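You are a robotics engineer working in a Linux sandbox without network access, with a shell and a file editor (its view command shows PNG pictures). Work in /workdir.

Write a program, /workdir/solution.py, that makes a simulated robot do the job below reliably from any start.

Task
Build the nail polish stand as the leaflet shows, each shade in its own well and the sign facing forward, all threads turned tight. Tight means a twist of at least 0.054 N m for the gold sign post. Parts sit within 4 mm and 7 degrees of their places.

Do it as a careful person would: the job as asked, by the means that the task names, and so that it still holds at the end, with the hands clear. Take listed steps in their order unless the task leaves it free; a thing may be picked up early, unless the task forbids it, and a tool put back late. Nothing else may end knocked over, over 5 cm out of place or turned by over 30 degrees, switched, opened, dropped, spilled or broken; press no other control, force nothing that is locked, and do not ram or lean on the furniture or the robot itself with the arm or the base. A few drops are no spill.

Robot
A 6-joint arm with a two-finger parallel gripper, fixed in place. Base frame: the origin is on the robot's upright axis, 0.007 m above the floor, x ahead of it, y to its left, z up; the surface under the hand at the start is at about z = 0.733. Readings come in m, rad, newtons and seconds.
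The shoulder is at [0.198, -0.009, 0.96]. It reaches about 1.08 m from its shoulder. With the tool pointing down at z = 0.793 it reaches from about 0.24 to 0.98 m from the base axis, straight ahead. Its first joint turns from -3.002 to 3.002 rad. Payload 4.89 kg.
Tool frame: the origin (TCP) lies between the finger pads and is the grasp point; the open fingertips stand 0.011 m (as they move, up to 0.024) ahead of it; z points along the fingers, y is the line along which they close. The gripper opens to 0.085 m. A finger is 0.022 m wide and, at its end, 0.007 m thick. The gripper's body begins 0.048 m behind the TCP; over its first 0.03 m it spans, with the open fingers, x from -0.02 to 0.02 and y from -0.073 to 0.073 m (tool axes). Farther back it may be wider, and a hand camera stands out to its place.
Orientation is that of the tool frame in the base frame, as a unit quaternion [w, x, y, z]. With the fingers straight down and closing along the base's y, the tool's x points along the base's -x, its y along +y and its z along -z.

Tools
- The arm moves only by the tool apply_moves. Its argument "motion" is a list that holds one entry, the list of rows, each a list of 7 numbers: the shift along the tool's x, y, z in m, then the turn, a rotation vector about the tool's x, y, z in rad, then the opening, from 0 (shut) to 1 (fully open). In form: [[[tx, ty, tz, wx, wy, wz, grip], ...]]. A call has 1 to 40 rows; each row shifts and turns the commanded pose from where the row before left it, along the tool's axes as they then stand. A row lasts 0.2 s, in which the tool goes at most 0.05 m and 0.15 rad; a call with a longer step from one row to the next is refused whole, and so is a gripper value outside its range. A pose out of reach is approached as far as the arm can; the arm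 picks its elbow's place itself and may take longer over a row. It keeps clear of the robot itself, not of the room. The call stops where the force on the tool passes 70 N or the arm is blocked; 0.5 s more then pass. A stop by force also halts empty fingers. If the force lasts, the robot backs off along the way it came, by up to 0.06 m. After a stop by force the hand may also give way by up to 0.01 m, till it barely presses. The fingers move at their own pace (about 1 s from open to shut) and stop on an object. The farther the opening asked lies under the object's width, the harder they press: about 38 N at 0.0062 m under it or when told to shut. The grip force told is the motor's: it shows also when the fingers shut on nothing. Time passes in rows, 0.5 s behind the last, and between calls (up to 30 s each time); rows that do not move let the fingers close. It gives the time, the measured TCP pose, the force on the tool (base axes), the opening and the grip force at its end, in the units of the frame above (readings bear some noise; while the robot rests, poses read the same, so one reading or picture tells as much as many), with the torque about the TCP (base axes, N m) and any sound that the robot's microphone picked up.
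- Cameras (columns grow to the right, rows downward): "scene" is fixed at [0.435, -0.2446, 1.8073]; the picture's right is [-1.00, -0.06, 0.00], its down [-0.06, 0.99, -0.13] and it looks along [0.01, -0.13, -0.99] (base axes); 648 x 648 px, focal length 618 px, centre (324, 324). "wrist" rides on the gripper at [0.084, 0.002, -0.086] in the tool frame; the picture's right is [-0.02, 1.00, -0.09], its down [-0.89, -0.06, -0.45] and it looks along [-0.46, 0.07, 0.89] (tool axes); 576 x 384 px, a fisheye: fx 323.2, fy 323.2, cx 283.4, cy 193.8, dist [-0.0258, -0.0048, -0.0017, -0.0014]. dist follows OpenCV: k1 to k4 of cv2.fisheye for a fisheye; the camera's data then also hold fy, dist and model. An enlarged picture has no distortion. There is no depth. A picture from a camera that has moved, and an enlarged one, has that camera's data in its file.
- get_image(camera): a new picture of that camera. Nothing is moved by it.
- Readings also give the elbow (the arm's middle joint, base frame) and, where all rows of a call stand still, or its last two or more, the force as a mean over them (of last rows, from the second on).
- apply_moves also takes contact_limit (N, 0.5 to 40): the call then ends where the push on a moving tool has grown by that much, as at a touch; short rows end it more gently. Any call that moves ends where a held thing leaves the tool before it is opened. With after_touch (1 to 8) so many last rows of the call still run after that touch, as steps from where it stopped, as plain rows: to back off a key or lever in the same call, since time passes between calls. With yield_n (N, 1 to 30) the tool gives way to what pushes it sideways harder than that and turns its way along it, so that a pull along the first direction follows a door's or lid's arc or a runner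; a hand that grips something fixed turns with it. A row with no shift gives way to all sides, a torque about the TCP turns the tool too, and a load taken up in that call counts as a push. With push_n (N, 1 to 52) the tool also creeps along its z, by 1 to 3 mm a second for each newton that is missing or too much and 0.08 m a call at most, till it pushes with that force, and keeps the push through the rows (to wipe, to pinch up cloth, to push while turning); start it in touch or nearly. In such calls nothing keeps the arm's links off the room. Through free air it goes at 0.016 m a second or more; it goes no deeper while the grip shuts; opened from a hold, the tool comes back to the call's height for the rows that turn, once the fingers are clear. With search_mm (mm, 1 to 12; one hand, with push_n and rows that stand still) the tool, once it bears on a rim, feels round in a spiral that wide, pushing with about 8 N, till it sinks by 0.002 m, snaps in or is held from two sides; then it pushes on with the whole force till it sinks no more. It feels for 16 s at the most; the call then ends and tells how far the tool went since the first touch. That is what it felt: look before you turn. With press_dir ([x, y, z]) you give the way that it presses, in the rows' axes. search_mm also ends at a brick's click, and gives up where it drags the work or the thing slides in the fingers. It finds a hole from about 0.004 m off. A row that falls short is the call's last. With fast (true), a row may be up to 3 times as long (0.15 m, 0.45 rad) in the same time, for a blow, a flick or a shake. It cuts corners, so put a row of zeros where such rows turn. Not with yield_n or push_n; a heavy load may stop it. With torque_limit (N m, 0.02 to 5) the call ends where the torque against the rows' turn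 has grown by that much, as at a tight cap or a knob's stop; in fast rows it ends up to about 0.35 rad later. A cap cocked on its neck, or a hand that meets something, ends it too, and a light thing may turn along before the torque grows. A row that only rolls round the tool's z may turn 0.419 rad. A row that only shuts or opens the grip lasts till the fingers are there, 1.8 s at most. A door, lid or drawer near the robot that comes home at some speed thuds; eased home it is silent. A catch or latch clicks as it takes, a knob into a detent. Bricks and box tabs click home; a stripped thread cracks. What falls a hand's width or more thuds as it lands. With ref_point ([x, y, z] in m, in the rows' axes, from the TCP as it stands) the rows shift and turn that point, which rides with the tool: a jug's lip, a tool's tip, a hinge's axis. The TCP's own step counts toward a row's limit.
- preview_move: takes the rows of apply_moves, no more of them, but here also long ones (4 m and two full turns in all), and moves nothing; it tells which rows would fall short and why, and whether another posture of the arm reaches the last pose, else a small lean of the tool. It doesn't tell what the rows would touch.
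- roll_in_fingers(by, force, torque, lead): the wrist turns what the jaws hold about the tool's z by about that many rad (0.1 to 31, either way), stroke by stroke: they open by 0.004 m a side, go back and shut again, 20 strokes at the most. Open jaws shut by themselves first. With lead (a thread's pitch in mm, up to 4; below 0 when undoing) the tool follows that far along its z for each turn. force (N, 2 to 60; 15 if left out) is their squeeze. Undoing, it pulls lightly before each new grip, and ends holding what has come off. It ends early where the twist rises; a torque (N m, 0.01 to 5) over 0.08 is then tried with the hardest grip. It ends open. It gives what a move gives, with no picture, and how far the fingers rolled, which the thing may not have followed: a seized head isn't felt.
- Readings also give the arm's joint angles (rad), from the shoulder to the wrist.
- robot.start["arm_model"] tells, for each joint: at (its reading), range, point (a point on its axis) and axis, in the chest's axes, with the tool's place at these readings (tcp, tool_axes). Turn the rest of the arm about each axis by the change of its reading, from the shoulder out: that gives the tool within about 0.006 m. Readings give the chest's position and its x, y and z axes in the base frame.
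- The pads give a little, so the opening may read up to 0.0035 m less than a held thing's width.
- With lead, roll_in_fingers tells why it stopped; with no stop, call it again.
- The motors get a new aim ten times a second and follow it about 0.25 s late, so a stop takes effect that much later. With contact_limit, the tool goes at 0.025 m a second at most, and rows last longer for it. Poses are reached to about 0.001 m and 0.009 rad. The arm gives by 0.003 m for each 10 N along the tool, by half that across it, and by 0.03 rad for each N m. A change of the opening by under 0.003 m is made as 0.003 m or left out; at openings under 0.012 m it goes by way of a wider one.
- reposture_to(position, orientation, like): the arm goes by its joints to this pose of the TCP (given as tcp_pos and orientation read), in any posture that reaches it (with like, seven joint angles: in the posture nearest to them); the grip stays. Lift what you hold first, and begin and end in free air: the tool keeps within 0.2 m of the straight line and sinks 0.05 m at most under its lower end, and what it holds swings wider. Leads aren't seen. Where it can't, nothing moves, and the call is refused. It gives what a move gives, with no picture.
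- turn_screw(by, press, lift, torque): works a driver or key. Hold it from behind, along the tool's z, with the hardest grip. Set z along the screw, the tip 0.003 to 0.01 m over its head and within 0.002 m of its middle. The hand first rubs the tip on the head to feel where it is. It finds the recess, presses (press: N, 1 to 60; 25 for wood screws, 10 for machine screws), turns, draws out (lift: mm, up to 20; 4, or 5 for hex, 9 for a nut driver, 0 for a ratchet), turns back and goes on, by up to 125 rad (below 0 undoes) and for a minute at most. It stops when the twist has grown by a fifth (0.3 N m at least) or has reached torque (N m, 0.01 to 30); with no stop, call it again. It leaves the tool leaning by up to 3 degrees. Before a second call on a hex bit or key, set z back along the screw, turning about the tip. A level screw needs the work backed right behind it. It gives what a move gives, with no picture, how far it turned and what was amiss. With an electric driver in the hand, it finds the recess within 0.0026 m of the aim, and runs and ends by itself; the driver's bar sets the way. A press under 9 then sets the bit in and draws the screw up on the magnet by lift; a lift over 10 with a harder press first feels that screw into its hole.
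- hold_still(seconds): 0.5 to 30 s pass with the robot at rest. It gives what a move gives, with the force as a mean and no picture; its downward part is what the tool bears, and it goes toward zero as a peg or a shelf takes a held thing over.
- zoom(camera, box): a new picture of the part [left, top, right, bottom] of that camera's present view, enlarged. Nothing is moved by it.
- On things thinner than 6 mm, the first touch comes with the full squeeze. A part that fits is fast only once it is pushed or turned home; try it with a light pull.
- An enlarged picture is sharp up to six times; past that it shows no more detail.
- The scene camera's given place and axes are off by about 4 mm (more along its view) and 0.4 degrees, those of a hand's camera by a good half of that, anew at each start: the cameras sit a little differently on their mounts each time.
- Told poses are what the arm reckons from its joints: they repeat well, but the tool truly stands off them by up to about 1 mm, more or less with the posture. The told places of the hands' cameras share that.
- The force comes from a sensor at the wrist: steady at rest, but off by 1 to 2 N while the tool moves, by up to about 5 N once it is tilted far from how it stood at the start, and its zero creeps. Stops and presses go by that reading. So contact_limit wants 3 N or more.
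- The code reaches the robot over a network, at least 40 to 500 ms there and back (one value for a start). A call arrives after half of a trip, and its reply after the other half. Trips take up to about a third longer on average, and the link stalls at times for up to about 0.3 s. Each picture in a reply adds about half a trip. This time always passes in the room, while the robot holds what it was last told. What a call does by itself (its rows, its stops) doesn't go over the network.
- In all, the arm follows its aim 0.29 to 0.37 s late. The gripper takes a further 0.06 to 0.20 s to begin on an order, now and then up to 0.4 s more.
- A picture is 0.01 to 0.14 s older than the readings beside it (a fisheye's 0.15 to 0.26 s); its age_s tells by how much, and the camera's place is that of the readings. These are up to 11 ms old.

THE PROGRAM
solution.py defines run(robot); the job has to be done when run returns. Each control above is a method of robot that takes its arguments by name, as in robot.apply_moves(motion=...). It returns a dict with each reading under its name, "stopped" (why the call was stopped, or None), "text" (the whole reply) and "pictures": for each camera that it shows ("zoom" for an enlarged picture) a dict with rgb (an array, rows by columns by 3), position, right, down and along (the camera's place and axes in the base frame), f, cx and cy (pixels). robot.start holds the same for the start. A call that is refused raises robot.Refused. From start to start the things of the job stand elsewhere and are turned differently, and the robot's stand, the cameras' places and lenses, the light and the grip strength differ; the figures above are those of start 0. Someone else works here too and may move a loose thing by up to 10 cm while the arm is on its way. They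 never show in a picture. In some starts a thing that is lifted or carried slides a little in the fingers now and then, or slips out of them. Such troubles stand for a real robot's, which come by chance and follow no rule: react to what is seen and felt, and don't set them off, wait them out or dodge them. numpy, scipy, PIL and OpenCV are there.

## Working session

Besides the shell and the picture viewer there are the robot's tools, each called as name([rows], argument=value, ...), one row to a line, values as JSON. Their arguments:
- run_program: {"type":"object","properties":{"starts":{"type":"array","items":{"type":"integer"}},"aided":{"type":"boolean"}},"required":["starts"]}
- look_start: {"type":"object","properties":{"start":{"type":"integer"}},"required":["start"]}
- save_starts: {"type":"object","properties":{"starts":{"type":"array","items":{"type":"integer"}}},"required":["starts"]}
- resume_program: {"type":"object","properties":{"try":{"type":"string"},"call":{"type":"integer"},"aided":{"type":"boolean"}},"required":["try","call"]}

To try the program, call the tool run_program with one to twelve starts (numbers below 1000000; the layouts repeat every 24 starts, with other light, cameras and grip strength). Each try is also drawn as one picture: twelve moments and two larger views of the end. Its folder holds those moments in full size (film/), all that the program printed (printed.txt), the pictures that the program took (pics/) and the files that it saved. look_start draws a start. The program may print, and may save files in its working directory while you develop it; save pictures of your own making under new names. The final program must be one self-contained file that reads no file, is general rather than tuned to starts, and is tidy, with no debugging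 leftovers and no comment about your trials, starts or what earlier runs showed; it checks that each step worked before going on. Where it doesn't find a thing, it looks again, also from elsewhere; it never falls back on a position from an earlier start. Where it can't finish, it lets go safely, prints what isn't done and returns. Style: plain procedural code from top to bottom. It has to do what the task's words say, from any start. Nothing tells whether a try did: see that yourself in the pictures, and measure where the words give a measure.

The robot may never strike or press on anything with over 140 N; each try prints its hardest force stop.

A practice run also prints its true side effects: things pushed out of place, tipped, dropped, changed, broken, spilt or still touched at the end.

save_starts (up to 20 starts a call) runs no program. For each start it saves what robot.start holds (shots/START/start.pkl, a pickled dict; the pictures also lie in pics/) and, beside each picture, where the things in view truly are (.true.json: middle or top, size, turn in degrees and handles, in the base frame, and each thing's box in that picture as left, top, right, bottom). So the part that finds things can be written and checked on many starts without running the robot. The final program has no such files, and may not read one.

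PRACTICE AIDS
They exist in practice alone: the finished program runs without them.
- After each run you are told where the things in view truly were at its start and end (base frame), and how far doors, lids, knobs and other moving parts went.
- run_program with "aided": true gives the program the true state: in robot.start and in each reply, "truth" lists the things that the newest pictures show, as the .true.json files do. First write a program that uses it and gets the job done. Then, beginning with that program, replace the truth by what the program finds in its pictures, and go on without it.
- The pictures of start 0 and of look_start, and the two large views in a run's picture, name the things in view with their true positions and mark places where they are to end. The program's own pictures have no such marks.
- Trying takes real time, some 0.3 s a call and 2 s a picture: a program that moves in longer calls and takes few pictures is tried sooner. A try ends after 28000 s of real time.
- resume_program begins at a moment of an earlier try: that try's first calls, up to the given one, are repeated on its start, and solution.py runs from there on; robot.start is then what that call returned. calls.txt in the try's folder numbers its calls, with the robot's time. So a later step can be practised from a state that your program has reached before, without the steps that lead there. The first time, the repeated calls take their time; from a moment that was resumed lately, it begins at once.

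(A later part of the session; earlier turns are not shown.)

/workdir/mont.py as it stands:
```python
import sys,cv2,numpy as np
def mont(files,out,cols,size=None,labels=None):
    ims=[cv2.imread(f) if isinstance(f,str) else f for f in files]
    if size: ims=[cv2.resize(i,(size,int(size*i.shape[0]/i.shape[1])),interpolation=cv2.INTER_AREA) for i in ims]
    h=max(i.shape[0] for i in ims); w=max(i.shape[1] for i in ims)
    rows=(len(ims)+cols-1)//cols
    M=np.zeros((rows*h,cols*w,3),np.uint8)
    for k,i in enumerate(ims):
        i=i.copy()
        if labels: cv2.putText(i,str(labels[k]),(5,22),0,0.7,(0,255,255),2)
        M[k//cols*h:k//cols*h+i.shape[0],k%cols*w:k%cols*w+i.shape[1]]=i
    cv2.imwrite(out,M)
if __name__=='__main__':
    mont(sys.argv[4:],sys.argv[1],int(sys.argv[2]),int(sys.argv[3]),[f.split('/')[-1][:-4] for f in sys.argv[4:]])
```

View /workdir/tmp/m2.png

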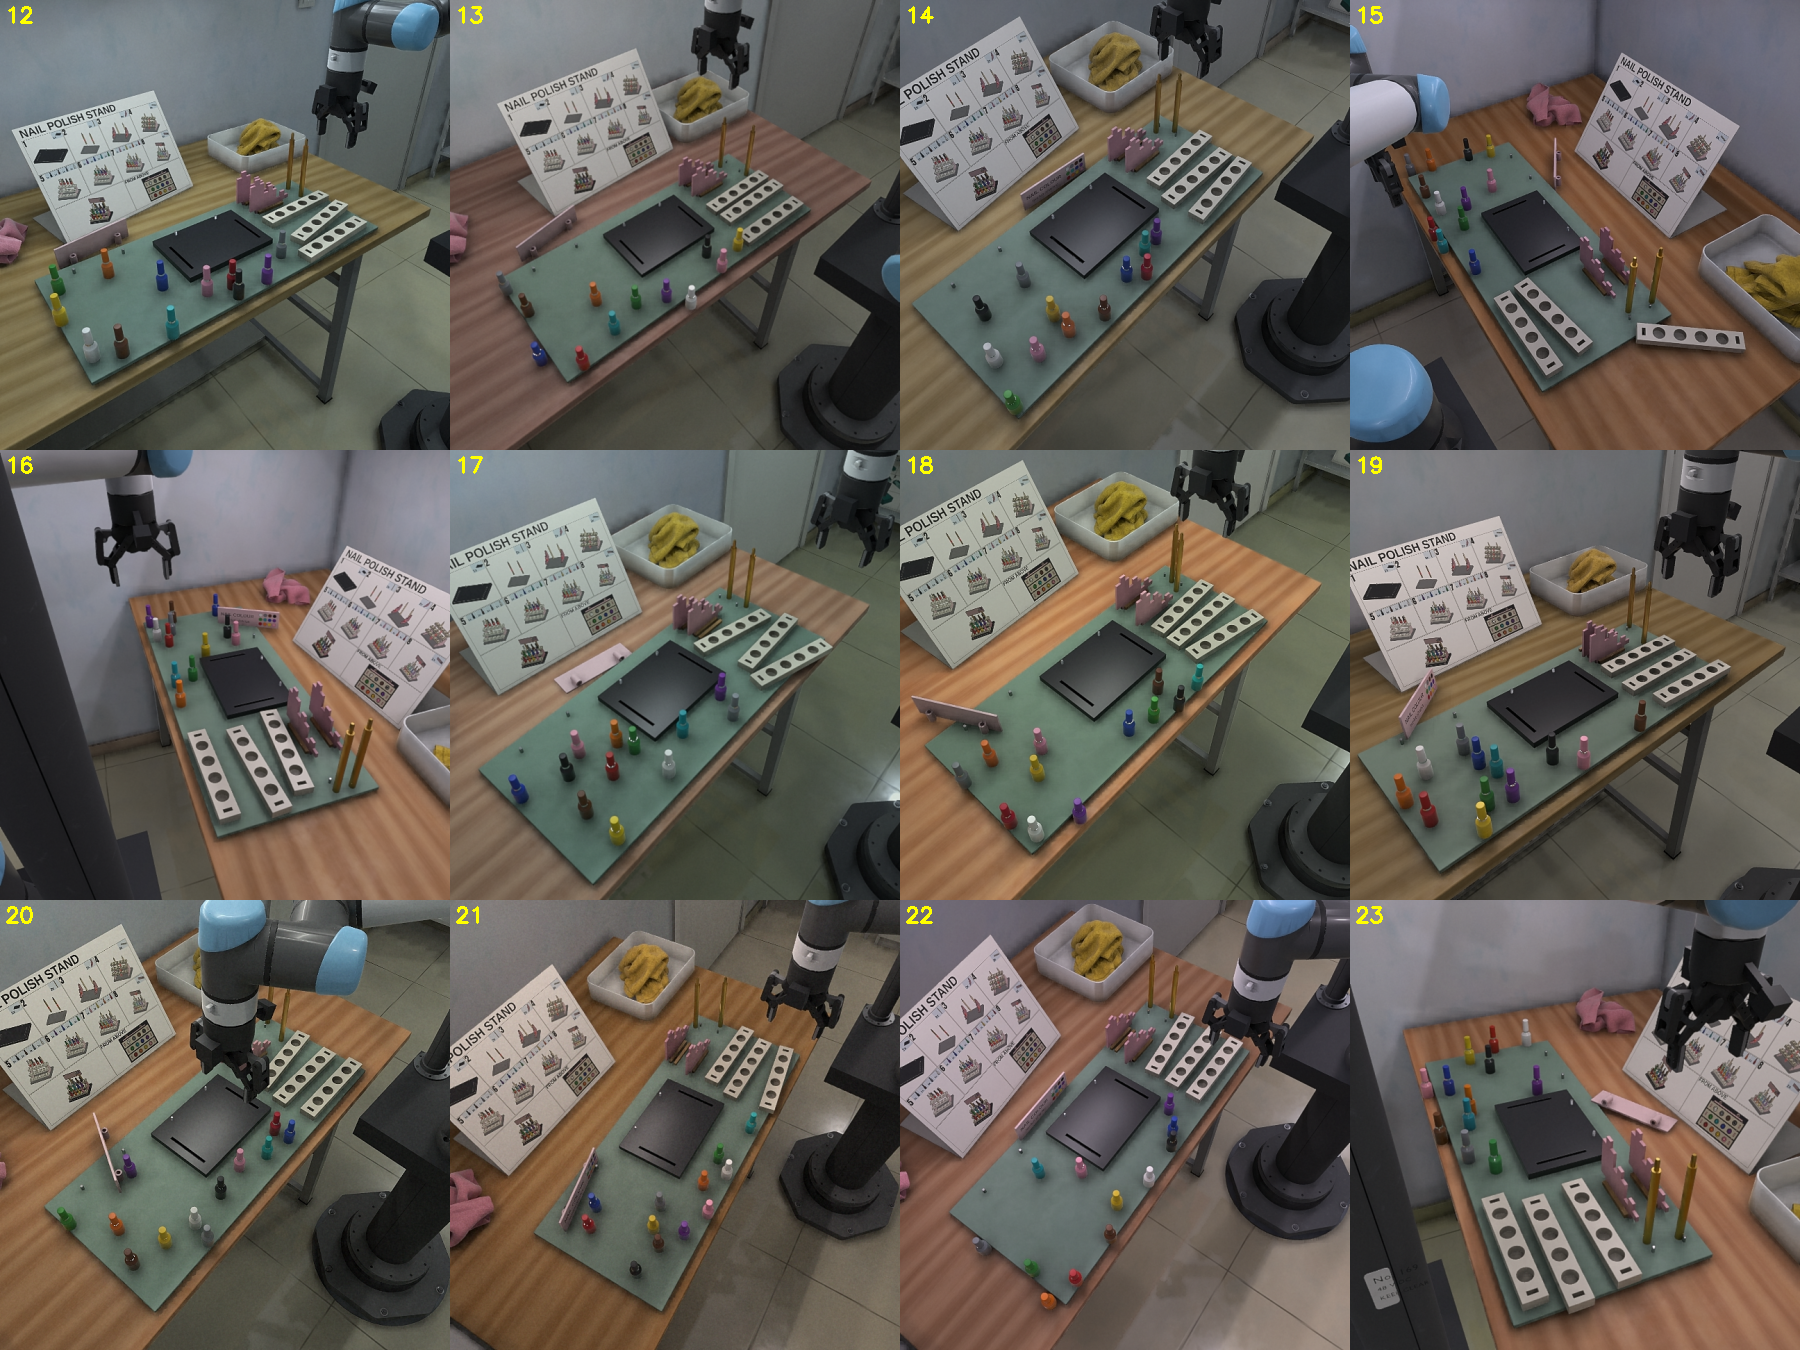

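run_program(starts=[0], aided=true)

```text
start 0: the program ran to its end; ended at 1 s after 8 calls; force stops 0; side effects: none; picture: runs/004_start0/film.png
truly, at the start (base frame, m): pink stepped side middle [0.247, -0.529, 0.796], turned -75.0 degrees; pink stepped side middle [0.273, -0.571, 0.796], turned -70.0 degrees; cream bottle rail middle [0.199, -0.35, 0.754], turned 19.0 degrees; cream bottle rail middle [0.207, -0.41, 0.754], turned 20.0 degrees; cream bottle rail middle [0.211, -0.472, 0.754], turned -161.0 degrees; red nail polish middle [0.396, -0.285, 0.781], turned -175.0 degrees; orange nail polish middle [0.844, -0.289, 0.769], turned 8.0 degrees; yellow nail polish middle [0.467, -0.251, 0.781], turned 84.0 degrees; pink nail polish middle [0.693, -0.288, 0.781], turned -172.0 degrees; green nail polish middle [0.847, -0.378, 0.781], turned -120.0 degrees; teal nail polish middle [0.508, -0.277, 0.781], turned 3.0 degrees; blue nail polish middle [0.814, -0.394, 0.781], turned 96.0 degrees; purple nail polish middle [0.338, -0.302, 0.781], turned -162.0 degrees; white nail polish middle [0.755, -0.383, 0.781], turned 161.0 degrees; grey nail polish middle [0.626, -0.214, 0.781], turned 138.0 degrees; brown nail polish middle [0.749, -0.187, 0.781], turned -100.0 degrees
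truly, at the end (base frame, m): pink stepped side middle [0.247, -0.529, 0.796], turned -75.0 degrees; pink stepped side middle [0.273, -0.571, 0.796], turned -70.0 degrees; cream bottle rail middle [0.199, -0.35, 0.754], turned 19.0 degrees; cream bottle rail middle [0.207, -0.41, 0.754], turned 20.0 degrees; cream bottle rail middle [0.211, -0.472, 0.754], turned -161.0 degrees; red nail polish middle [0.396, -0.285, 0.781], turned -175.0 degrees; orange nail polish middle [0.844, -0.289, 0.769], turned 8.0 degrees; yellow nail polish middle [0.467, -0.251, 0.781], turned 84.0 degrees; pink nail polish middle [0.693, -0.288, 0.781], turned -172.0 degrees; green nail polish middle [0.847, -0.378, 0.781], turned -120.0 degrees; teal nail polish middle [0.508, -0.277, 0.781], turned 3.0 degrees; blue nail polish middle [0.814, -0.394, 0.781], turned 96.0 degrees; purple nail polish middle [0.338, -0.302, 0.781], turned -162.0 degrees; white nail polish middle [0.755, -0.383, 0.781], turned 161.0 degrees; grey nail polish middle [0.626, -0.214, 0.781], turned 138.0 degrees; brown nail polish middle [0.749, -0.187, 0.781], turned -100.0 degrees
 -0.9909]), 'f': 2669.6, 'cx': -285.1, 'cy': 341.3, 'age_s': 0.035, 'rgb': (648, 648, 3)}
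[{'name': 'pink stepped side', 'centre': [0.247, -0.529, 0.796], 'size': [0.006, 0.135, 0.102], 'yaw': -75.0, 'tilt': 0, 'foot_top_z': [0.746, 0.847]}, {'name': 'pink stepped side', 'centre': [0.273, -0.571, 0.796], 'size': [0.006, 0.135, 0.102], 'yaw': -70.0, 'tilt': 0, 'foot_top_z': [0.746, 0.847]}, {'name': 'cream bottle rail', 'centre': [0.199, -0.35, 0.754], 'size': [0.219, 0.039, 0.018], 'yaw': 19.0, 'tilt': 0, 'foot_top_z': [0.746, 0.763]}, {'name': 'cream bottle rail', 'centre': [0.207, -0.41, 0.754], 'size': [0.219, 0.039, 0.018], 'yaw': 20.0, 'tilt': 0, 'foot_top_z': [0.746, 0.763]}, {'name': 'cream bottle rail', 'centre': [0.211, -0.472, 0.754], 'size': [0.219, 0.039, 0.018], 'yaw': -161.0, 'tilt': 0, 'foot_top_z': [0.746, 0.763]}, {'name': 'red nail polish', 'centre': [0.396, -0.285, 0.781], 'size': [0.024, 0.024, 0.071], 'yaw': -175.0, 'tilt': 0, 'foot_top_z': [0.746, 0.817]}, {'name': 'orange nail polish', 'centre': [0.844, -0.289, 0.769], 'size': [0.024, 0.024, 0.071], 'yaw': 8.0, 'tilt': 0, 'foot_top_z': [0.733, 0.804]}, {'name': 'yellow nail polish', 'centre': [0.467, -0.251, 0.781], 'size': [0.024, 0.024, 0.071], 'yaw': 84.0, 'tilt': 0, 'foot_top_z': [0.746, 0.817]}, {'name': 'pink nail polish', 'centre': [0.693, -0.288, 0.781], 'size': [0.024, 0.024, 0.071], 'yaw': -172.0, 'tilt': 0, 'foot_top_z': [0.746, 0.817]}, {'name': 'green nail polish', 'centre': [0.847, -0.378, 0.781], 'size': [0.024, 0.024, 0.071], 'yaw': -120.0, 'tilt': 0, 'foot_top_z': [0.746, 0.817]}, {'name': 'teal nail polish', 'centre': [0.508, -0.277, 0.781], 'size': [0.024, 0.024, 0.071], 'yaw': 3.0, 'tilt': 0, 'foot_top_z': [0.746, 0.817]}, {'name': 'blue nail polish', 'centre': [0.814, -0.394, 0.781], 'size': [0.024, 0.024, 0.071], 'yaw': 96.0, 'tilt': 0, 'foot_top_z': [0.746, 0.817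]}, {'name': 'purple nail polish', 'centre': [0.338, -0.302, 0.781], 'size': [0.024, 0.024, 0.071], 'yaw': -162.0, 'tilt': 0, 'foot_top_z': [0.746, 0.817]}, {'name': 'white nail polish', 'centre': [0.755, -0.383, 0.781], 'size': [0.024, 0.024, 0.071], 'yaw': 161.0, 'tilt': 0, 'foot_top_z': [0.746, 0.817]}, {'name': 'grey nail polish', 'centre': [0.626, -0.214, 0.781], 'size': [0.024, 0.024, 0.071], 'yaw': 138.0, 'tilt': 0, 'foot_top_z': [0.746, 0.817]}, {'name': 'brown nail polish', 'centre': [0.749, -0.187, 0.781], 'size': [0.024, 0.024, 0.071], 'yaw': -100.0, 'tilt': 0, 'foot_top_z': [0.746, 0.817]}]
```

```bash
cd /workdir; ls runs/004_start0 runs/004_start0/pics; cat runs/004_start0/calls.txt; cut -c1-400 runs/004_start0/printed.txt | head -12; python3 mont.py tmp/a.png 2 800 $(ls runs/004_start0/pics/*zoom*.png | head -4);  python3 mont.py tmp/b.png 2 648 $(ls runs/004_start0/pics/*zoom*.png | tail -4)
```

```text
runs/004_start0:
calls.txt
film
film.png
pics
printed.txt
solution.py

runs/004_start0/pics:
000_scene.json
000_scene.png
000_wrist.json
000_wrist.png
001_zoom.json
001_zoom.png
002_zoom.json
002_zoom.png
003_zoom.json
003_zoom.png
004_zoom.json
004_zoom.png
005_zoom.json
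005_zoom.png
006_zoom.json
006_zoom.png
007_zoom.json
007_zoom.png
008_zoom.json
008_zoom.png
1 0.1 s zoom
2 0.2 s zoom
3 0.3 s zoom
4 0.4 s zoom
5 0.5 s zoom
6 0.6 s zoom
7 0.7 s zoom
8 0.8 s zoom
4.63 times; it has an f, cx and cy of its own {'position': array([ 0.435 , -0.2446,  1.8073]), 'right': array([-0.9982, -0.0604,  0.    ]), 'down': array([-0.0599,  0.9891, -0.1347]), 'along': array([ 0.0081, -0.1345, -0.9909]), 'f': 2860.3, 'cx': 990.5, 'cy': 1499.7, 'age_s': 0.092, 'rgb': (648, 648, 3)}
4.63 times; it has an f, cx and cy of its own {'position': array([ 0.435 , -0.2446,  1.8073]), 'right': array([-0.9982, -0.0604,  0.    ]), 'down': array([-0.0599,  0.9891, -0.1347]), 'along': array([ 0.0081, -0.1345, -0.9909]), 'f': 2860.3, 'cx': 342.5, 'cy': 1499.7, 'age_s': 0.059, 'rgb': (648, 648, 3)}
5.40 times; it has an f, cx and cy of its own {'position': array([ 0.435 , -0.2446,  1.8073]), 'right': array([-0.9982, -0.0604,  0.    ]), 'down': array([-0.0599,  0.9891, -0.1347]), 'along': array([ 0.0081, -0.1345, -0.9909]), 'f': 3337.0, 'cx': 993.6, 'cy': 1371.6, 'age_s': 0.036, 'rgb': (648, 648, 3)}
4.63 times; it has an f, cx and cy of its own {'position': array([ 0.435 , -0.2446,  1.8073]), 'right': array([-0.9982, -0.0604,  0.    ]), 'down': array([-0.0599,  0.9891, -0.1347]), 'along': array([ 0.0081, -0.1345, -0.9909]), 'f': 2860.3, 'cx': 342.5, 'cy': 1221.9, 'age_s': 0.08, 'rgb': (648, 648, 3)}
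4.05 times; it has an f, cx and cy of its own {'position': array([ 0.435 , -0.2446,  1.8073]), 'right': array([-0.9982, -0.0604,  0.    ]), 'down': array([-0.0599,  0.9891, -0.1347]), 'along': array([ 0.0081, -0.1345, -0.9909]), 'f': 2502.7, 'cx': -226.8, 'cy': 765.5, 'age_s': 0.047, 'rgb': (648, 648, 3)}
5.89 times; it has an f, cx and cy of its own {'position': array([ 0.435 , -0.2446,  1.8073]), 'right': array([-0.9982, -0.0604,  0.    ]), 'down': array([-0.0599,  0.9891, -0.1347]), 'along': array([ 0.0081, -0.1345, -0.9909]), 'f': 3640.3, 'cx': 789.4, 'cy': 1025.0, 'age_s': 0.09, 'rgb': (648, 648, 3)}
3.81 times; it has an f, cx and cy of its own {'position': array([ 0.435 , -0.2446,  1.8073]), 'right': array([-0.9982, -0.0604,  0.    ]), 'down': array([-0.0599,  0.9891, -0.1347]), 'along': array([ 0.0081, -0.1345, -0.9909]), 'f': 2355.5, 'cx': 377.4, 'cy': 425.0, 'age_s': 0.058, 'rgb': (648, 648, 3)}
4.32 times; it has an f, cx and cy of its own {'position': array([ 0.435 , -0.2446,  1.8073]), 'right': array([-0.9982, -0.0604,  0.    ]), 'down': array([-0.0599,  0.9891, -0.1347]), 'along': array([ 0.0081, -0.1345, -0.9909]), 'f': 2669.6, 'cx': -285.1, 'cy': 341.3, 'age_s': 0.035, 'rgb': (648, 648, 3)}
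[{'name': 'pink stepped side', 'centre': [0.247, -0.529, 0.796], 'size': [0.006, 0.135, 0.102], 'yaw': -75.0, 'tilt': 0, 'foot_top_z': [0.746, 0.847]}, {'name': 'pink stepped side', 'centre': [0.273, -0.571, 0.796], 'size': [0.006, 0.135, 0.102], 'yaw': -70.0, 'tilt': 0, 'foot_top_z': [0.746, 0.847]}, {'name': 'cream bottle rail', 'centre': [0.199, -0.35, 0.754], 'size': [0.219, 0.039, 0.018], 'ya
```

View /workdir/tmp/a.png

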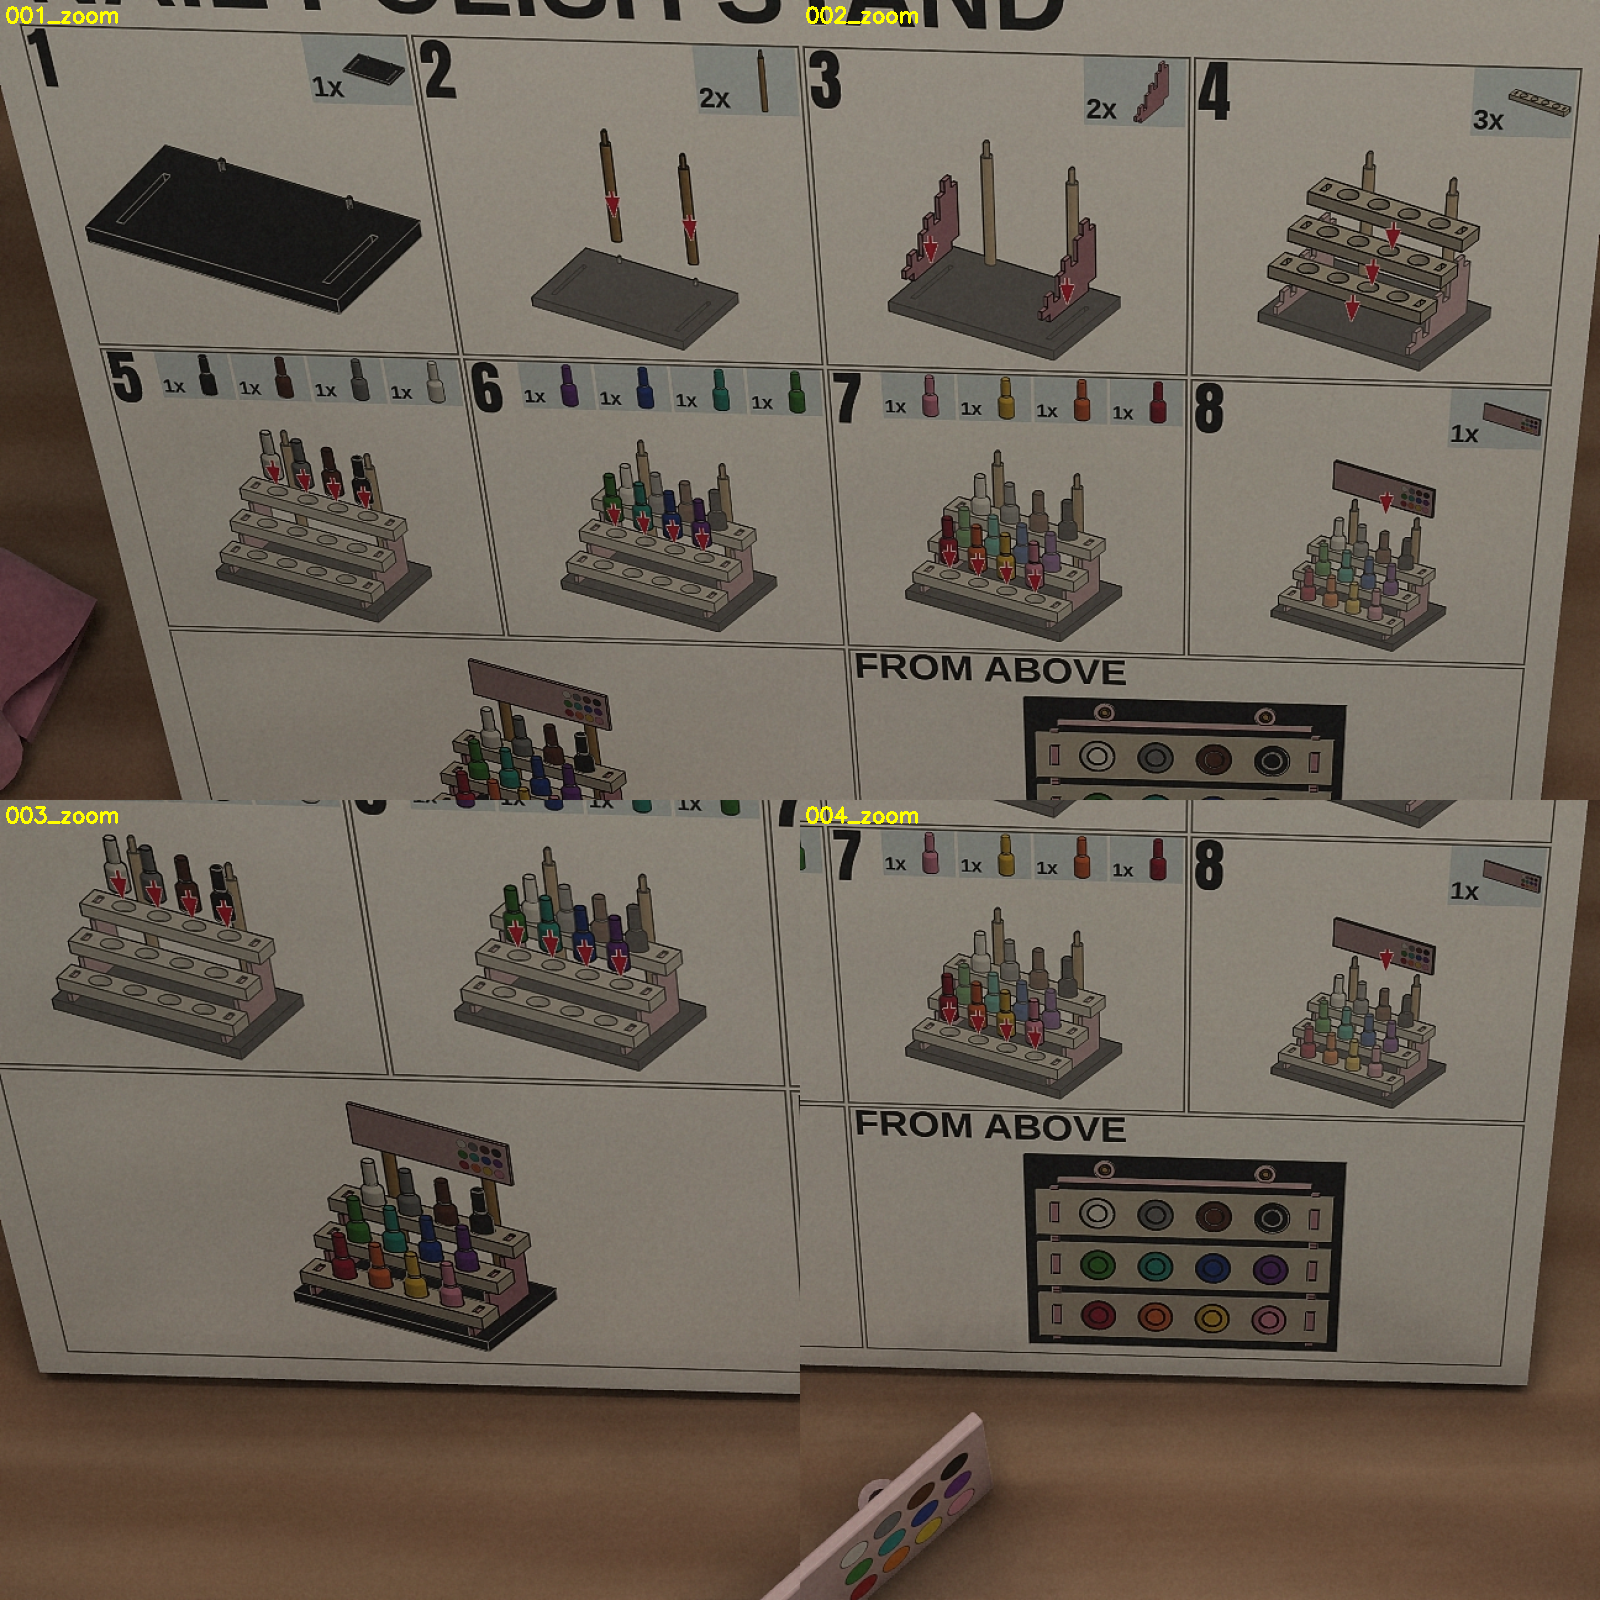

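View /workdir/tmp/b.png

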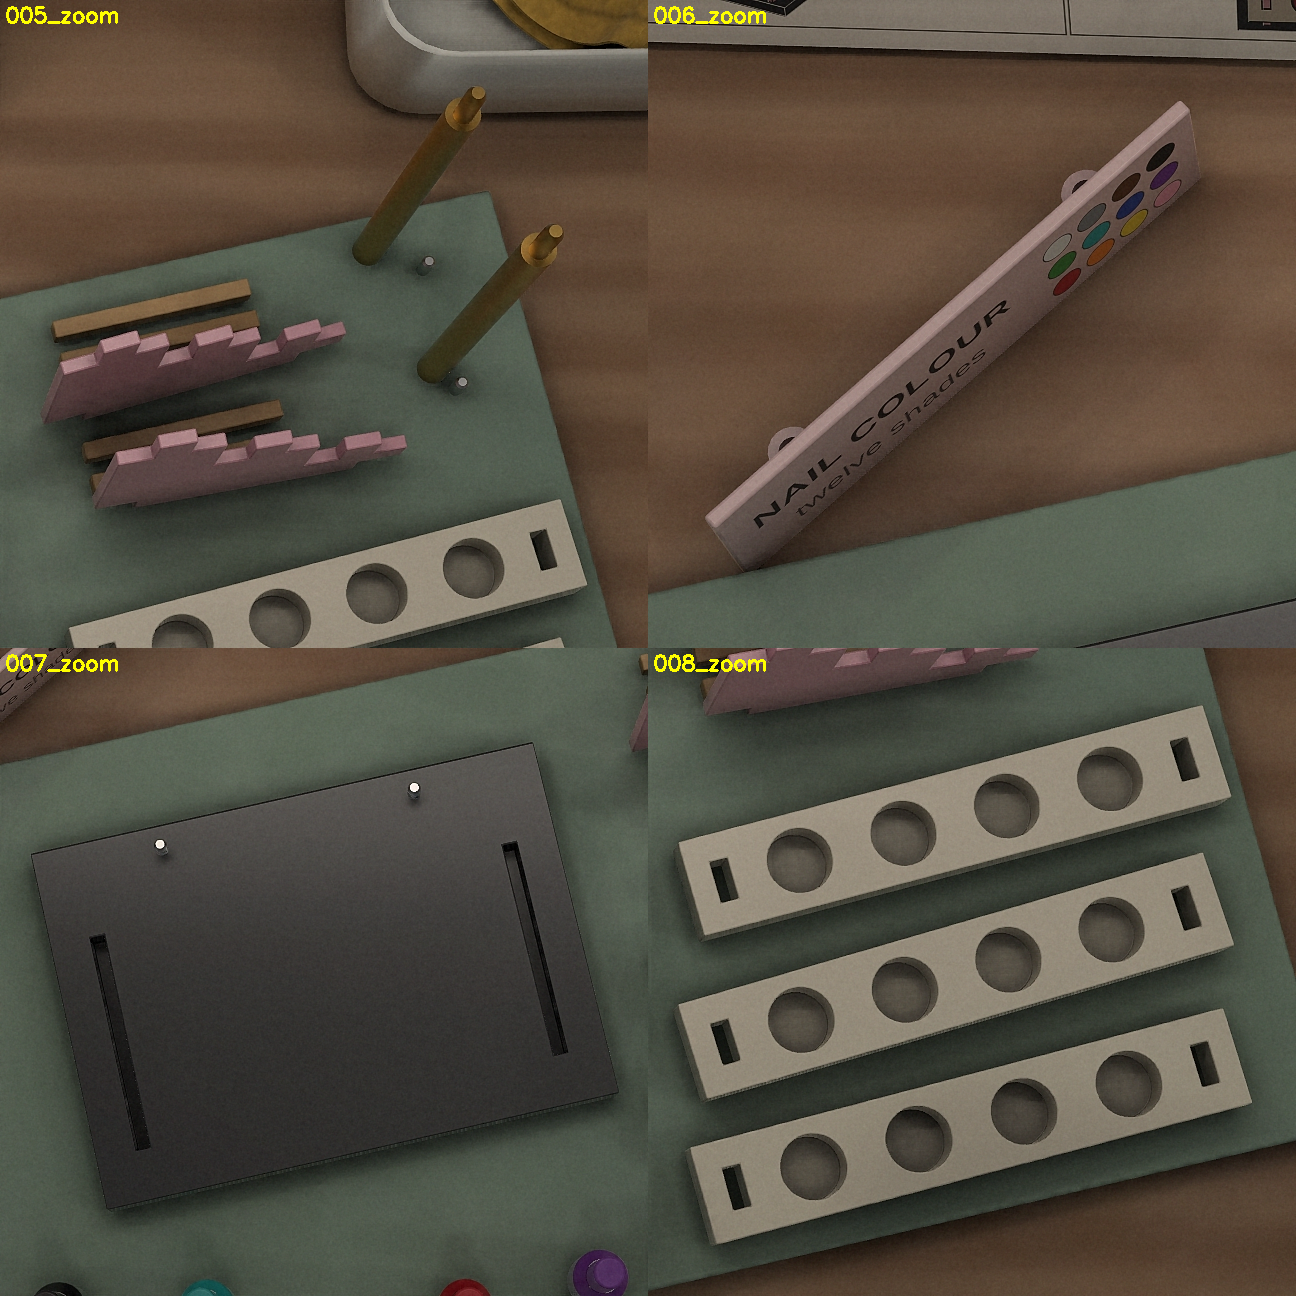

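```bash
cd /workdir; cat > solution.py <<'E'
import numpy as np, time, os, sys
from scipy.spatial.transform import Rotation as Rot
def Rq(q): return Rot.from_quat([q[1],q[2],q[3],q[0]]).as_matrix()
def down(yaw,pitch=0): return Rot.from_euler('z',yaw).as_matrix()@np.diag([-1.,1,-1])@Rot.from_euler('y',pitch).as_matrix()
S={}
def go(robot,p,R,g=1,**k):
    p0=np.array(S['r']['tcp_pos']);R0=Rq(S['r']['orientation'])
    w=Rot.from_matrix(R0.T@R).as_rotvec();d=np.array(p)-p0
    n=int(max(1,np.ceil(np.linalg.norm(d)/.045),np.ceil(np.linalg.norm(w)/.14)))
    rows=[[*((R0@Rot.from_rotvec(w*i/n).as_matrix()).T@d/n),*(w/n),g] for i in range(n)]
    t=time.time()
    r=robot.apply_moves(motion=[[[float(x) for x in q] for q in rows]],**k);S['r']=r
    print('go',n,round(time.time()-t,2),r['time_s'],np.round((np.array(r['tcp_pos'])-p)*1000,2),np.round(Rot.from_matrix(R.T@Rq(r['orientation'])).as_rotvec(),4),list(r['pictures']),r['stopped'])
    return r
def show(r):
    print({k:v for k,v in r.items() if k!='pictures'})
    for c,p in r['pictures'].items(): print(c,{a:(b if a!='rgb' else b.shape) for a,b in p.items()})
def run(robot):
    import cv2,scipy
    print(os.getcwd(),os.cpu_count(),cv2.__version__,scipy.__version__,np.__version__)
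    S['r']=robot.start
    r=go(robot,[.4,-.35,1.08],down(-1.3));show(r)
    t=time.time();r=robot.get_image(camera='wrist');print(time.time()-t);show(r)
    for b in ([0,0,576,384],[96,0,480,384],[144,96,432,288],[0,0,200,200],[240,60,336,124]):
        t=time.time();r=robot.zoom(camera='wrist',box=b);print(time.time()-t);show(r)
    r=go(robot,[.4,-.35,1.08],down(-1.3))
    r=go(robot,[.4,-.35,1.08],down(-1.3))
    r=go(robot,[.4,-.35,1.08],down(-1.3),0)
    show(r)
    show(robot.get_image(camera='wrist'))
    show(robot.hold_still(seconds=1))
    show(robot.preview_move(motion=[[[0,0,.1,0,0,3,1]]]))
    t=time.time();a=np.random.rand(1000,1000);[cv2.GaussianBlur(a,(0,0),3) for i in range(50)];print(time.time()-t)
E
python3 -c "
import cv2,scipy,numpy as np,time;print(cv2.__version__,scipy.__version__,np.__version__)
t=time.time();a=np.random.rand(1000,1000);[cv2.GaussianBlur(a,(0,0),3) for i in range(50)];print(time.time()-t)"
```

```text
4.12.0 1.16.1 2.3.5
1.1027569770812988
```

run_program(starts=[0])

```text
start 0: the program ran to its end; ended at 9 s after 13 calls; force stops 0; side effects: none; picture: runs/005_start0/film.png
truly, at the start (base frame, m): pink stepped side middle [0.247, -0.529, 0.796], turned -75.0 degrees; pink stepped side middle [0.273, -0.571, 0.796], turned -70.0 degrees; cream bottle rail middle [0.199, -0.35, 0.754], turned 19.0 degrees; cream bottle rail middle [0.207, -0.41, 0.754], turned 20.0 degrees; cream bottle rail middle [0.211, -0.472, 0.754], turned -161.0 degrees; red nail polish middle [0.396, -0.285, 0.781], turned -175.0 degrees; orange nail polish middle [0.844, -0.289, 0.769], turned 8.0 degrees; yellow nail polish middle [0.467, -0.251, 0.781], turned 84.0 degrees; pink nail polish middle [0.693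, -0.288, 0.781], turned -172.0 degrees; green nail polish middle [0.847, -0.378, 0.781], turned -120.0 degrees; teal nail polish middle [0.508, -0.277, 0.781], turned 3.0 degrees; blue nail polish middle [0.814, -0.394, 0.781], turned 96.0 degrees; purple nail polish middle [0.338, -0.302, 0.781], turned -162.0 degrees; white nail polish middle [0.755, -0.383, 0.781], turned 161.0 degrees; grey nail polish middle [0.626, -0.214, 0.781], turned 138.0 degrees; brown nail polish middle [0.749, -0.187, 0.781], turned -100.0 degrees
truly, at the end (base frame, m): pink stepped side middle [0.247, -0.529, 0.796], turned -75.0 degrees; pink stepped side middle [0.273, -0.571, 0.796], turned -70.0 degrees; cream bottle rail middle [0.199, -0.35, 0.754], turned 19.0 degrees; cream bottle rail middle [0.207, -0.41, 0.754], turned 20.0 degrees; cream bottle rail middle [0.211, -0.472, 0.754], turned -161.0 degrees; red nail polish middle [0.396, -0.285, 0.781], turned -175.0 degrees; orange nail polish middle [0.844, -0.289, 0.769], turned 8.0 degrees; yellow nail polish middle [0.467, -0.251, 0.781], turned 84.0 degrees; pink nail polish middle [0.693, -0.288, 0.781], turned -172.0 degrees; green nail polish middle [0.847, -0.378, 0.781], turned -120.0 degrees; teal nail polish middle [0.508, -0.277, 0.781], turned 3.0 degrees; blue nail polish middle [0.814, -0.394, 0.781], turned 96.0 degrees; purple nail polish middle [0.338, -0.302, 0.781], turned -162.0 degrees; white nail polish middle [0.755, -0.383, 0.781], turned 161.0 degrees; grey nail polish middle [0.626, -0.214, 0.781], turned 138.0 degrees; brown nail polish middle [0.749, -0.187, 0.781], turned -100.0 degrees
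wrist_force: [-0.1, 0.5, -0.3]\nft_torque: [-0.07, -0.02, -0.01]\ngrip_width: 0.0\ngrasp_force: 30.1\njoint angles: [-1.079, -0.038, 0.0, 1.77, 1.728, 1.573, 0.222]\nelbow: [0.0582, 0.0179, 1.385]\njoints allow a turn about the tool's z of: [2.793, -3.142]\nchest position: [0.0002, 0.0001, 0.96]\nchest axes: [[1.0, 0.0, 0.0], [0.0, 1.0, 0.0], [0.0, 0.0, 1.0]]", 'time_s': 7.0, 'tcp_pos': [0.4, -0.3506, 1.08], 'orientation': [-0.002, 0.605, 0.796, -0.001], 'wrist_force': [-0.1, 0.5, -0.3], 'ft_torque': [-0.07, -0.02, -0.01], 'grip_width': 0.0, 'grasp_force': 30.1, 'joint angles': [-1.079, -0.038, 0.0, 1.77, 1.728, 1.573, 0.222], 'elbow': [0.0582, 0.0179, 1.385], "joints allow a turn about the tool's z of": [2.793, -3.142], 'chest position': [0.0002, 0.0001, 0.96], 'chest axes': [[1.0, 0.0, 0.0], [0.0, 1.0, 0.0], [0.0, 0.0, 1.0]]}
{'stopped': None, 'text': 'taken', 'taken': ''}
wrist {'position': array([ 0.3791, -0.2703,  1.1661]), 'right': array([0.9668, 0.2407, 0.0868]), 'down': array([ 0.177 , -0.8744,  0.4519]), 'along': array([ 0.1846, -0.4215, -0.8879]), 'f': 323.2, 'cx': 283.4, 'cy': 193.8, 'fy': 323.2, 'dist': array([-0.0258, -0.0048, -0.0017, -0.0014]), 'model': 'fisheye', 'age_s': 0.19, 'rgb': (384, 576, 3)}
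{'stopped': None, 'text': 'time_s: 8.7\ntcp_pos: [0.4, -0.3507, 1.08]\norientation: [-0.002, 0.605, 0.796, -0.001]\nwrist_force: [-0.1, 0.5, -0.4]\nmean force: [0.01, 0.59, -0.32]\nft_torque: [-0.07, -0.01, 0.0]\ngrip_width: 0.0\ngrasp_force: 30.1\njoint angles: [-1.079, -0.038, 0.0, 1.77, 1.728, 1.573, 0.222]\nelbow: [0.0582, 0.0179, 1.385]\nchest position: [0.0002, 0.0001, 0.96]\nchest axes: [[1.0, 0.0, 0.0], [0.0, 1.0, 0.0], [0.0, 0.0, 1.0]]', 'time_s': 8.7, 'tcp_pos': [0.4, -0.3507, 1.08], 'orientation': [-0.002, 0.605, 0.796, -0.001], 'wrist_force': [-0.1, 0.5, -0.4], 'mean force': [0.01, 0.59, -0.32], 'ft_torque': [-0.07, -0.01, 0.0], 'grip_width': 0.0, 'grasp_force': 30.1, 'joint angles': [-1.079, -0.038, 0.0, 1.77, 1.728, 1.573, 0.222], 'elbow': [0.0582, 0.0179, 1.385], 'chest position': [0.0002, 0.0001, 0.96], 'chest axes': [[1.0, 0.0, 0.0], [0.0, 1.0, 0.0], [0.0, 0.0, 1.0]]}
{'stopped': None, 'text': 'would fall short: row 1 (row 1: joint 6 at its end (1 is at the shoulder); short by 0.005 m and 0.157 rad; another posture of the arm reaches the last pose)', 'would fall short': 'row 1 (row 1: joint 6 at its end (1 is at the shoulder); short by 0.005 m and 0.157 rad; another posture of the arm reaches the last pose)'}
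1.1206614971160889
```

```bash
cd /workdir; d=$(ls -d runs/* | tail -1); cat $d/printed.txt; ls $d/pics/*.png; python3 mont.py tmp/a.png 3 576 $(ls $d/pics/*.png | tail -n +3)
```

```text
/workdir/runs/005_start0 2 4.12.0 1.16.1 2.3.5
go 10 1.52 2.8 [-0.1  0.3 -0.7] [ 0.006  -0.002   0.0026] [] None
{'stopped': None, 'text': "time_s: 2.8\ntcp_pos: [0.3999, -0.3497, 1.0793]\norientation: [-0.001, 0.606, 0.795, -0.003]\nwrist_force: [0.2, 0.1, 0.2]\nft_torque: [0.0, 0.01, -0.01]\ngrip_width: 0.0851\ngrasp_force: 0.0\njoint angles: [-1.073, -0.042, 0.0, 1.775, 1.735, 1.578, 0.227]\nelbow: [0.058, 0.0189, 1.385]\njoints allow a turn about the tool's z of: [2.793, -3.142]\nchest position: [0.0002, 0.0001, 0.96]\nchest axes: [[1.0, 0.0001, 0.0], [-0.0001, 1.0, 0.0], [0.0, 0.0, 1.0]]", 'time_s': 2.8, 'tcp_pos': [0.3999, -0.3497, 1.0793], 'orientation': [-0.001, 0.606, 0.795, -0.003], 'wrist_force': [0.2, 0.1, 0.2], 'ft_torque': [0.0, 0.01, -0.01], 'grip_width': 0.0851, 'grasp_force': 0.0, 'joint angles': [-1.073, -0.042, 0.0, 1.775, 1.735, 1.578, 0.227], 'elbow': [0.058, 0.0189, 1.385], "joints allow a turn about the tool's z of": [2.793, -3.142], 'chest position': [0.0002, 0.0001, 0.96], 'chest axes': [[1.0, 0.0001, 0.0], [-0.0001, 1.0, 0.0], [0.0, 0.0, 1.0]]}
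0.8238842487335205
{'stopped': None, 'text': 'taken', 'taken': ''}
wrist {'position': array([ 0.3796, -0.2689,  1.165 ]), 'right': array([0.9672, 0.2399, 0.0828]), 'down': array([ 0.1774, -0.8721,  0.4559]), 'along': array([ 0.1816, -0.4263, -0.8862]), 'f': 323.2, 'cx': 283.4, 'cy': 193.8, 'fy': 323.2, 'dist': array([-0.0258, -0.0048, -0.0017, -0.0014]), 'model': 'fisheye', 'age_s': 0.202, 'rgb': (384, 576, 3)}
0.6043376922607422
{'stopped': None, 'text': '0.42 times; it has an f, cx and cy of its own', '0.42 times; it has an f, cx and cy of its own': ''}
zoom {'position': array([ 0.3795, -0.2689,  1.1651]), 'right': array([0.9671, 0.2402, 0.0836]), 'down': array([ 0.1773, -0.8722,  0.4558]), 'along': array([ 0.1824, -0.426 , -0.8862]), 'f': 134.3, 'cx': 287.8, 'cy': 287.8, 'age_s': 0.202, 'rgb': (576, 576, 3)}
0.6475567817687988
{'stopped': None, 'text': '1.07 times; it has an f, cx and cy of its own', '1.07 times; it has an f, cx and cy of its own': ''}
zoom {'position': array([ 0.3794, -0.269 ,  1.1651]), 'right': array([0.967 , 0.2405, 0.084 ]), 'down': array([ 0.1774, -0.8723,  0.4557]), 'along': array([ 0.1829, -0.4257, -0.8862]), 'f': 347.3, 'cx': 278.0, 'cy': 291.7, 'age_s': 0.179, 'rgb': (576, 576, 3)}
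0.5962486267089844
{'stopped': None, 'text': '1.78 times; it has an f, cx and cy of its own', '1.78 times; it has an f, cx and cy of its own': ''}
zoom {'position': array([ 0.3793, -0.269 ,  1.1651]), 'right': array([0.9669, 0.2407, 0.0843]), 'down': array([ 0.1775, -0.8723,  0.4556]), 'along': array([ 0.1832, -0.4255, -0.8862]), 'f': 576.8, 'cx': 277.1, 'cy': 291.6, 'age_s': 0.179, 'rgb': (576, 576, 3)}
0.5529894828796387
{'stopped': None, 'text': '1.26 times; it has an f, cx and cy of its own', '1.26 times; it has an f, cx and cy of its own': ''}
zoom {'position': array([ 0.3794, -0.2692,  1.165 ]), 'right': array([0.9669, 0.2412, 0.084 ]), 'down': array([ 0.178 , -0.8722,  0.4557]), 'along': array([ 0.1832, -0.4257, -0.8862]), 'f': 407.9, 'cx': 683.7, 'cy': 515.9, 'age_s': 0.18, 'rgb': (576, 576, 3)}
0.5403742790222168
{'stopped': None, 'text': '5.57 times; it has an f, cx and cy of its own', '5.57 times; it has an f, cx and cy of its own': ''}
zoom {'position': array([ 0.3794, -0.2692,  1.165 ]), 'right': array([0.9668, 0.2413, 0.0841]), 'down': array([ 0.178 , -0.8722,  0.4557]), 'along': array([ 0.1833, -0.4256, -0.8862]), 'f': 1800.6, 'cx': 259.7, 'cy': 887.6, 'age_s': 0.203, 'rgb': (576, 576, 3)}
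go 1 0.54 4.4 [-0.1  0.1  0.4] [-0.0036  0.0052 -0.0002] [] None
go 1 0.49 5.3 [-0.2  0.3 -0.5] [-0.0036 -0.0048 -0.0002] [] None
go 1 0.99 7.0 [ 0.  -0.6  0. ] [ 0.004   0.002  -0.0002] [] None
{'stopped': None, 'text': "time_s: 7.0\ntcp_pos: [0.4, -0.3506, 1.08]\norientation: [-0.002, 0.605, 0.796, -0.001]\nwrist_force: [-0.1, 0.5, -0.3]\nft_torque: [-0.07, -0.02, -0.01]\ngrip_width: 0.0\ngrasp_force: 30.1\njoint angles: [-1.079, -0.038, 0.0, 1.77, 1.728, 1.573, 0.222]\nelbow: [0.0582, 0.0179, 1.385]\njoints allow a turn about the tool's z of: [2.793, -3.142]\nchest position: [0.0002, 0.0001, 0.96]\nchest axes: [[1.0, 0.0, 0.0], [0.0, 1.0, 0.0], [0.0, 0.0, 1.0]]", 'time_s': 7.0, 'tcp_pos': [0.4, -0.3506, 1.08], 'orientation': [-0.002, 0.605, 0.796, -0.001], 'wrist_force': [-0.1, 0.5, -0.3], 'ft_torque': [-0.07, -0.02, -0.01], 'grip_width': 0.0, 'grasp_force': 30.1, 'joint angles': [-1.079, -0.038, 0.0, 1.77, 1.728, 1.573, 0.222], 'elbow': [0.0582, 0.0179, 1.385], "joints allow a turn about the tool's z of": [2.793, -3.142], 'chest position': [0.0002, 0.0001, 0.96], 'chest axes': [[1.0, 0.0, 0.0], [0.0, 1.0, 0.0], [0.0, 0.0, 1.0]]}
{'stopped': None, 'text': 'taken', 'taken': ''}
wrist {'position': array([ 0.3791, -0.2703,  1.1661]), 'right': array([0.9668, 0.2407, 0.0868]), 'down': array([ 0.177 , -0.8744,  0.4519]), 'along': array([ 0.1846, -0.4215, -0.8879]), 'f': 323.2, 'cx': 283.4, 'cy': 193.8, 'fy': 323.2, 'dist': array([-0.0258, -0.0048, -0.0017, -0.0014]), 'model': 'fisheye', 'age_s': 0.19, 'rgb': (384, 576, 3)}
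{'stopped': None, 'text': 'time_s: 8.7\ntcp_pos: [0.4, -0.3507, 1.08]\norientation: [-0.002, 0.605, 0.796, -0.001]\nwrist_force: [-0.1, 0.5, -0.4]\nmean force: [0.01, 0.59, -0.32]\nft_torque: [-0.07, -0.01, 0.0]\ngrip_width: 0.0\ngrasp_force: 30.1\njoint angles: [-1.079, -0.038, 0.0, 1.77, 1.728, 1.573, 0.222]\nelbow: [0.0582, 0.0179, 1.385]\nchest position: [0.0002, 0.0001, 0.96]\nchest axes: [[1.0, 0.0, 0.0], [0.0, 1.0, 0.0], [0.0, 0.0, 1.0]]', 'time_s': 8.7, 'tcp_pos': [0.4, -0.3507, 1.08], 'orientation': [-0.002, 0.605, 0.796, -0.001], 'wrist_force': [-0.1, 0.5, -0.4], 'mean force': [0.01, 0.59, -0.32], 'ft_torque': [-0.07, -0.01, 0.0], 'grip_width': 0.0, 'grasp_force': 30.1, 'joint angles': [-1.079, -0.038, 0.0, 1.77, 1.728, 1.573, 0.222], 'elbow': [0.0582, 0.0179, 1.385], 'chest position': [0.0002, 0.0001, 0.96], 'chest axes': [[1.0, 0.0, 0.0], [0.0, 1.0, 0.0], [0.0, 0.0, 1.0]]}
{'stopped': None, 'text': 'would fall short: row 1 (row 1: joint 6 at its end (1 is at the shoulder); short by 0.005 m and 0.157 rad; another posture of the arm reaches the last pose)', 'would fall short': 'row 1 (row 1: joint 6 at its end (1 is at the shoulder); short by 0.005 m and 0.157 rad; another posture of the arm reaches the last pose)'}
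1.1206614971160889
runs/005_start0/pics/000_scene.png
runs/005_start0/pics/000_wrist.png
runs/005_start0/pics/002_wrist.png
runs/005_start0/pics/003_zoom.png
runs/005_start0/pics/004_zoom.png
runs/005_start0/pics/005_zoom.png
runs/005_start0/pics/006_zoom.png
runs/005_start0/pics/007_zoom.png
runs/005_start0/pics/012_wrist.png
```

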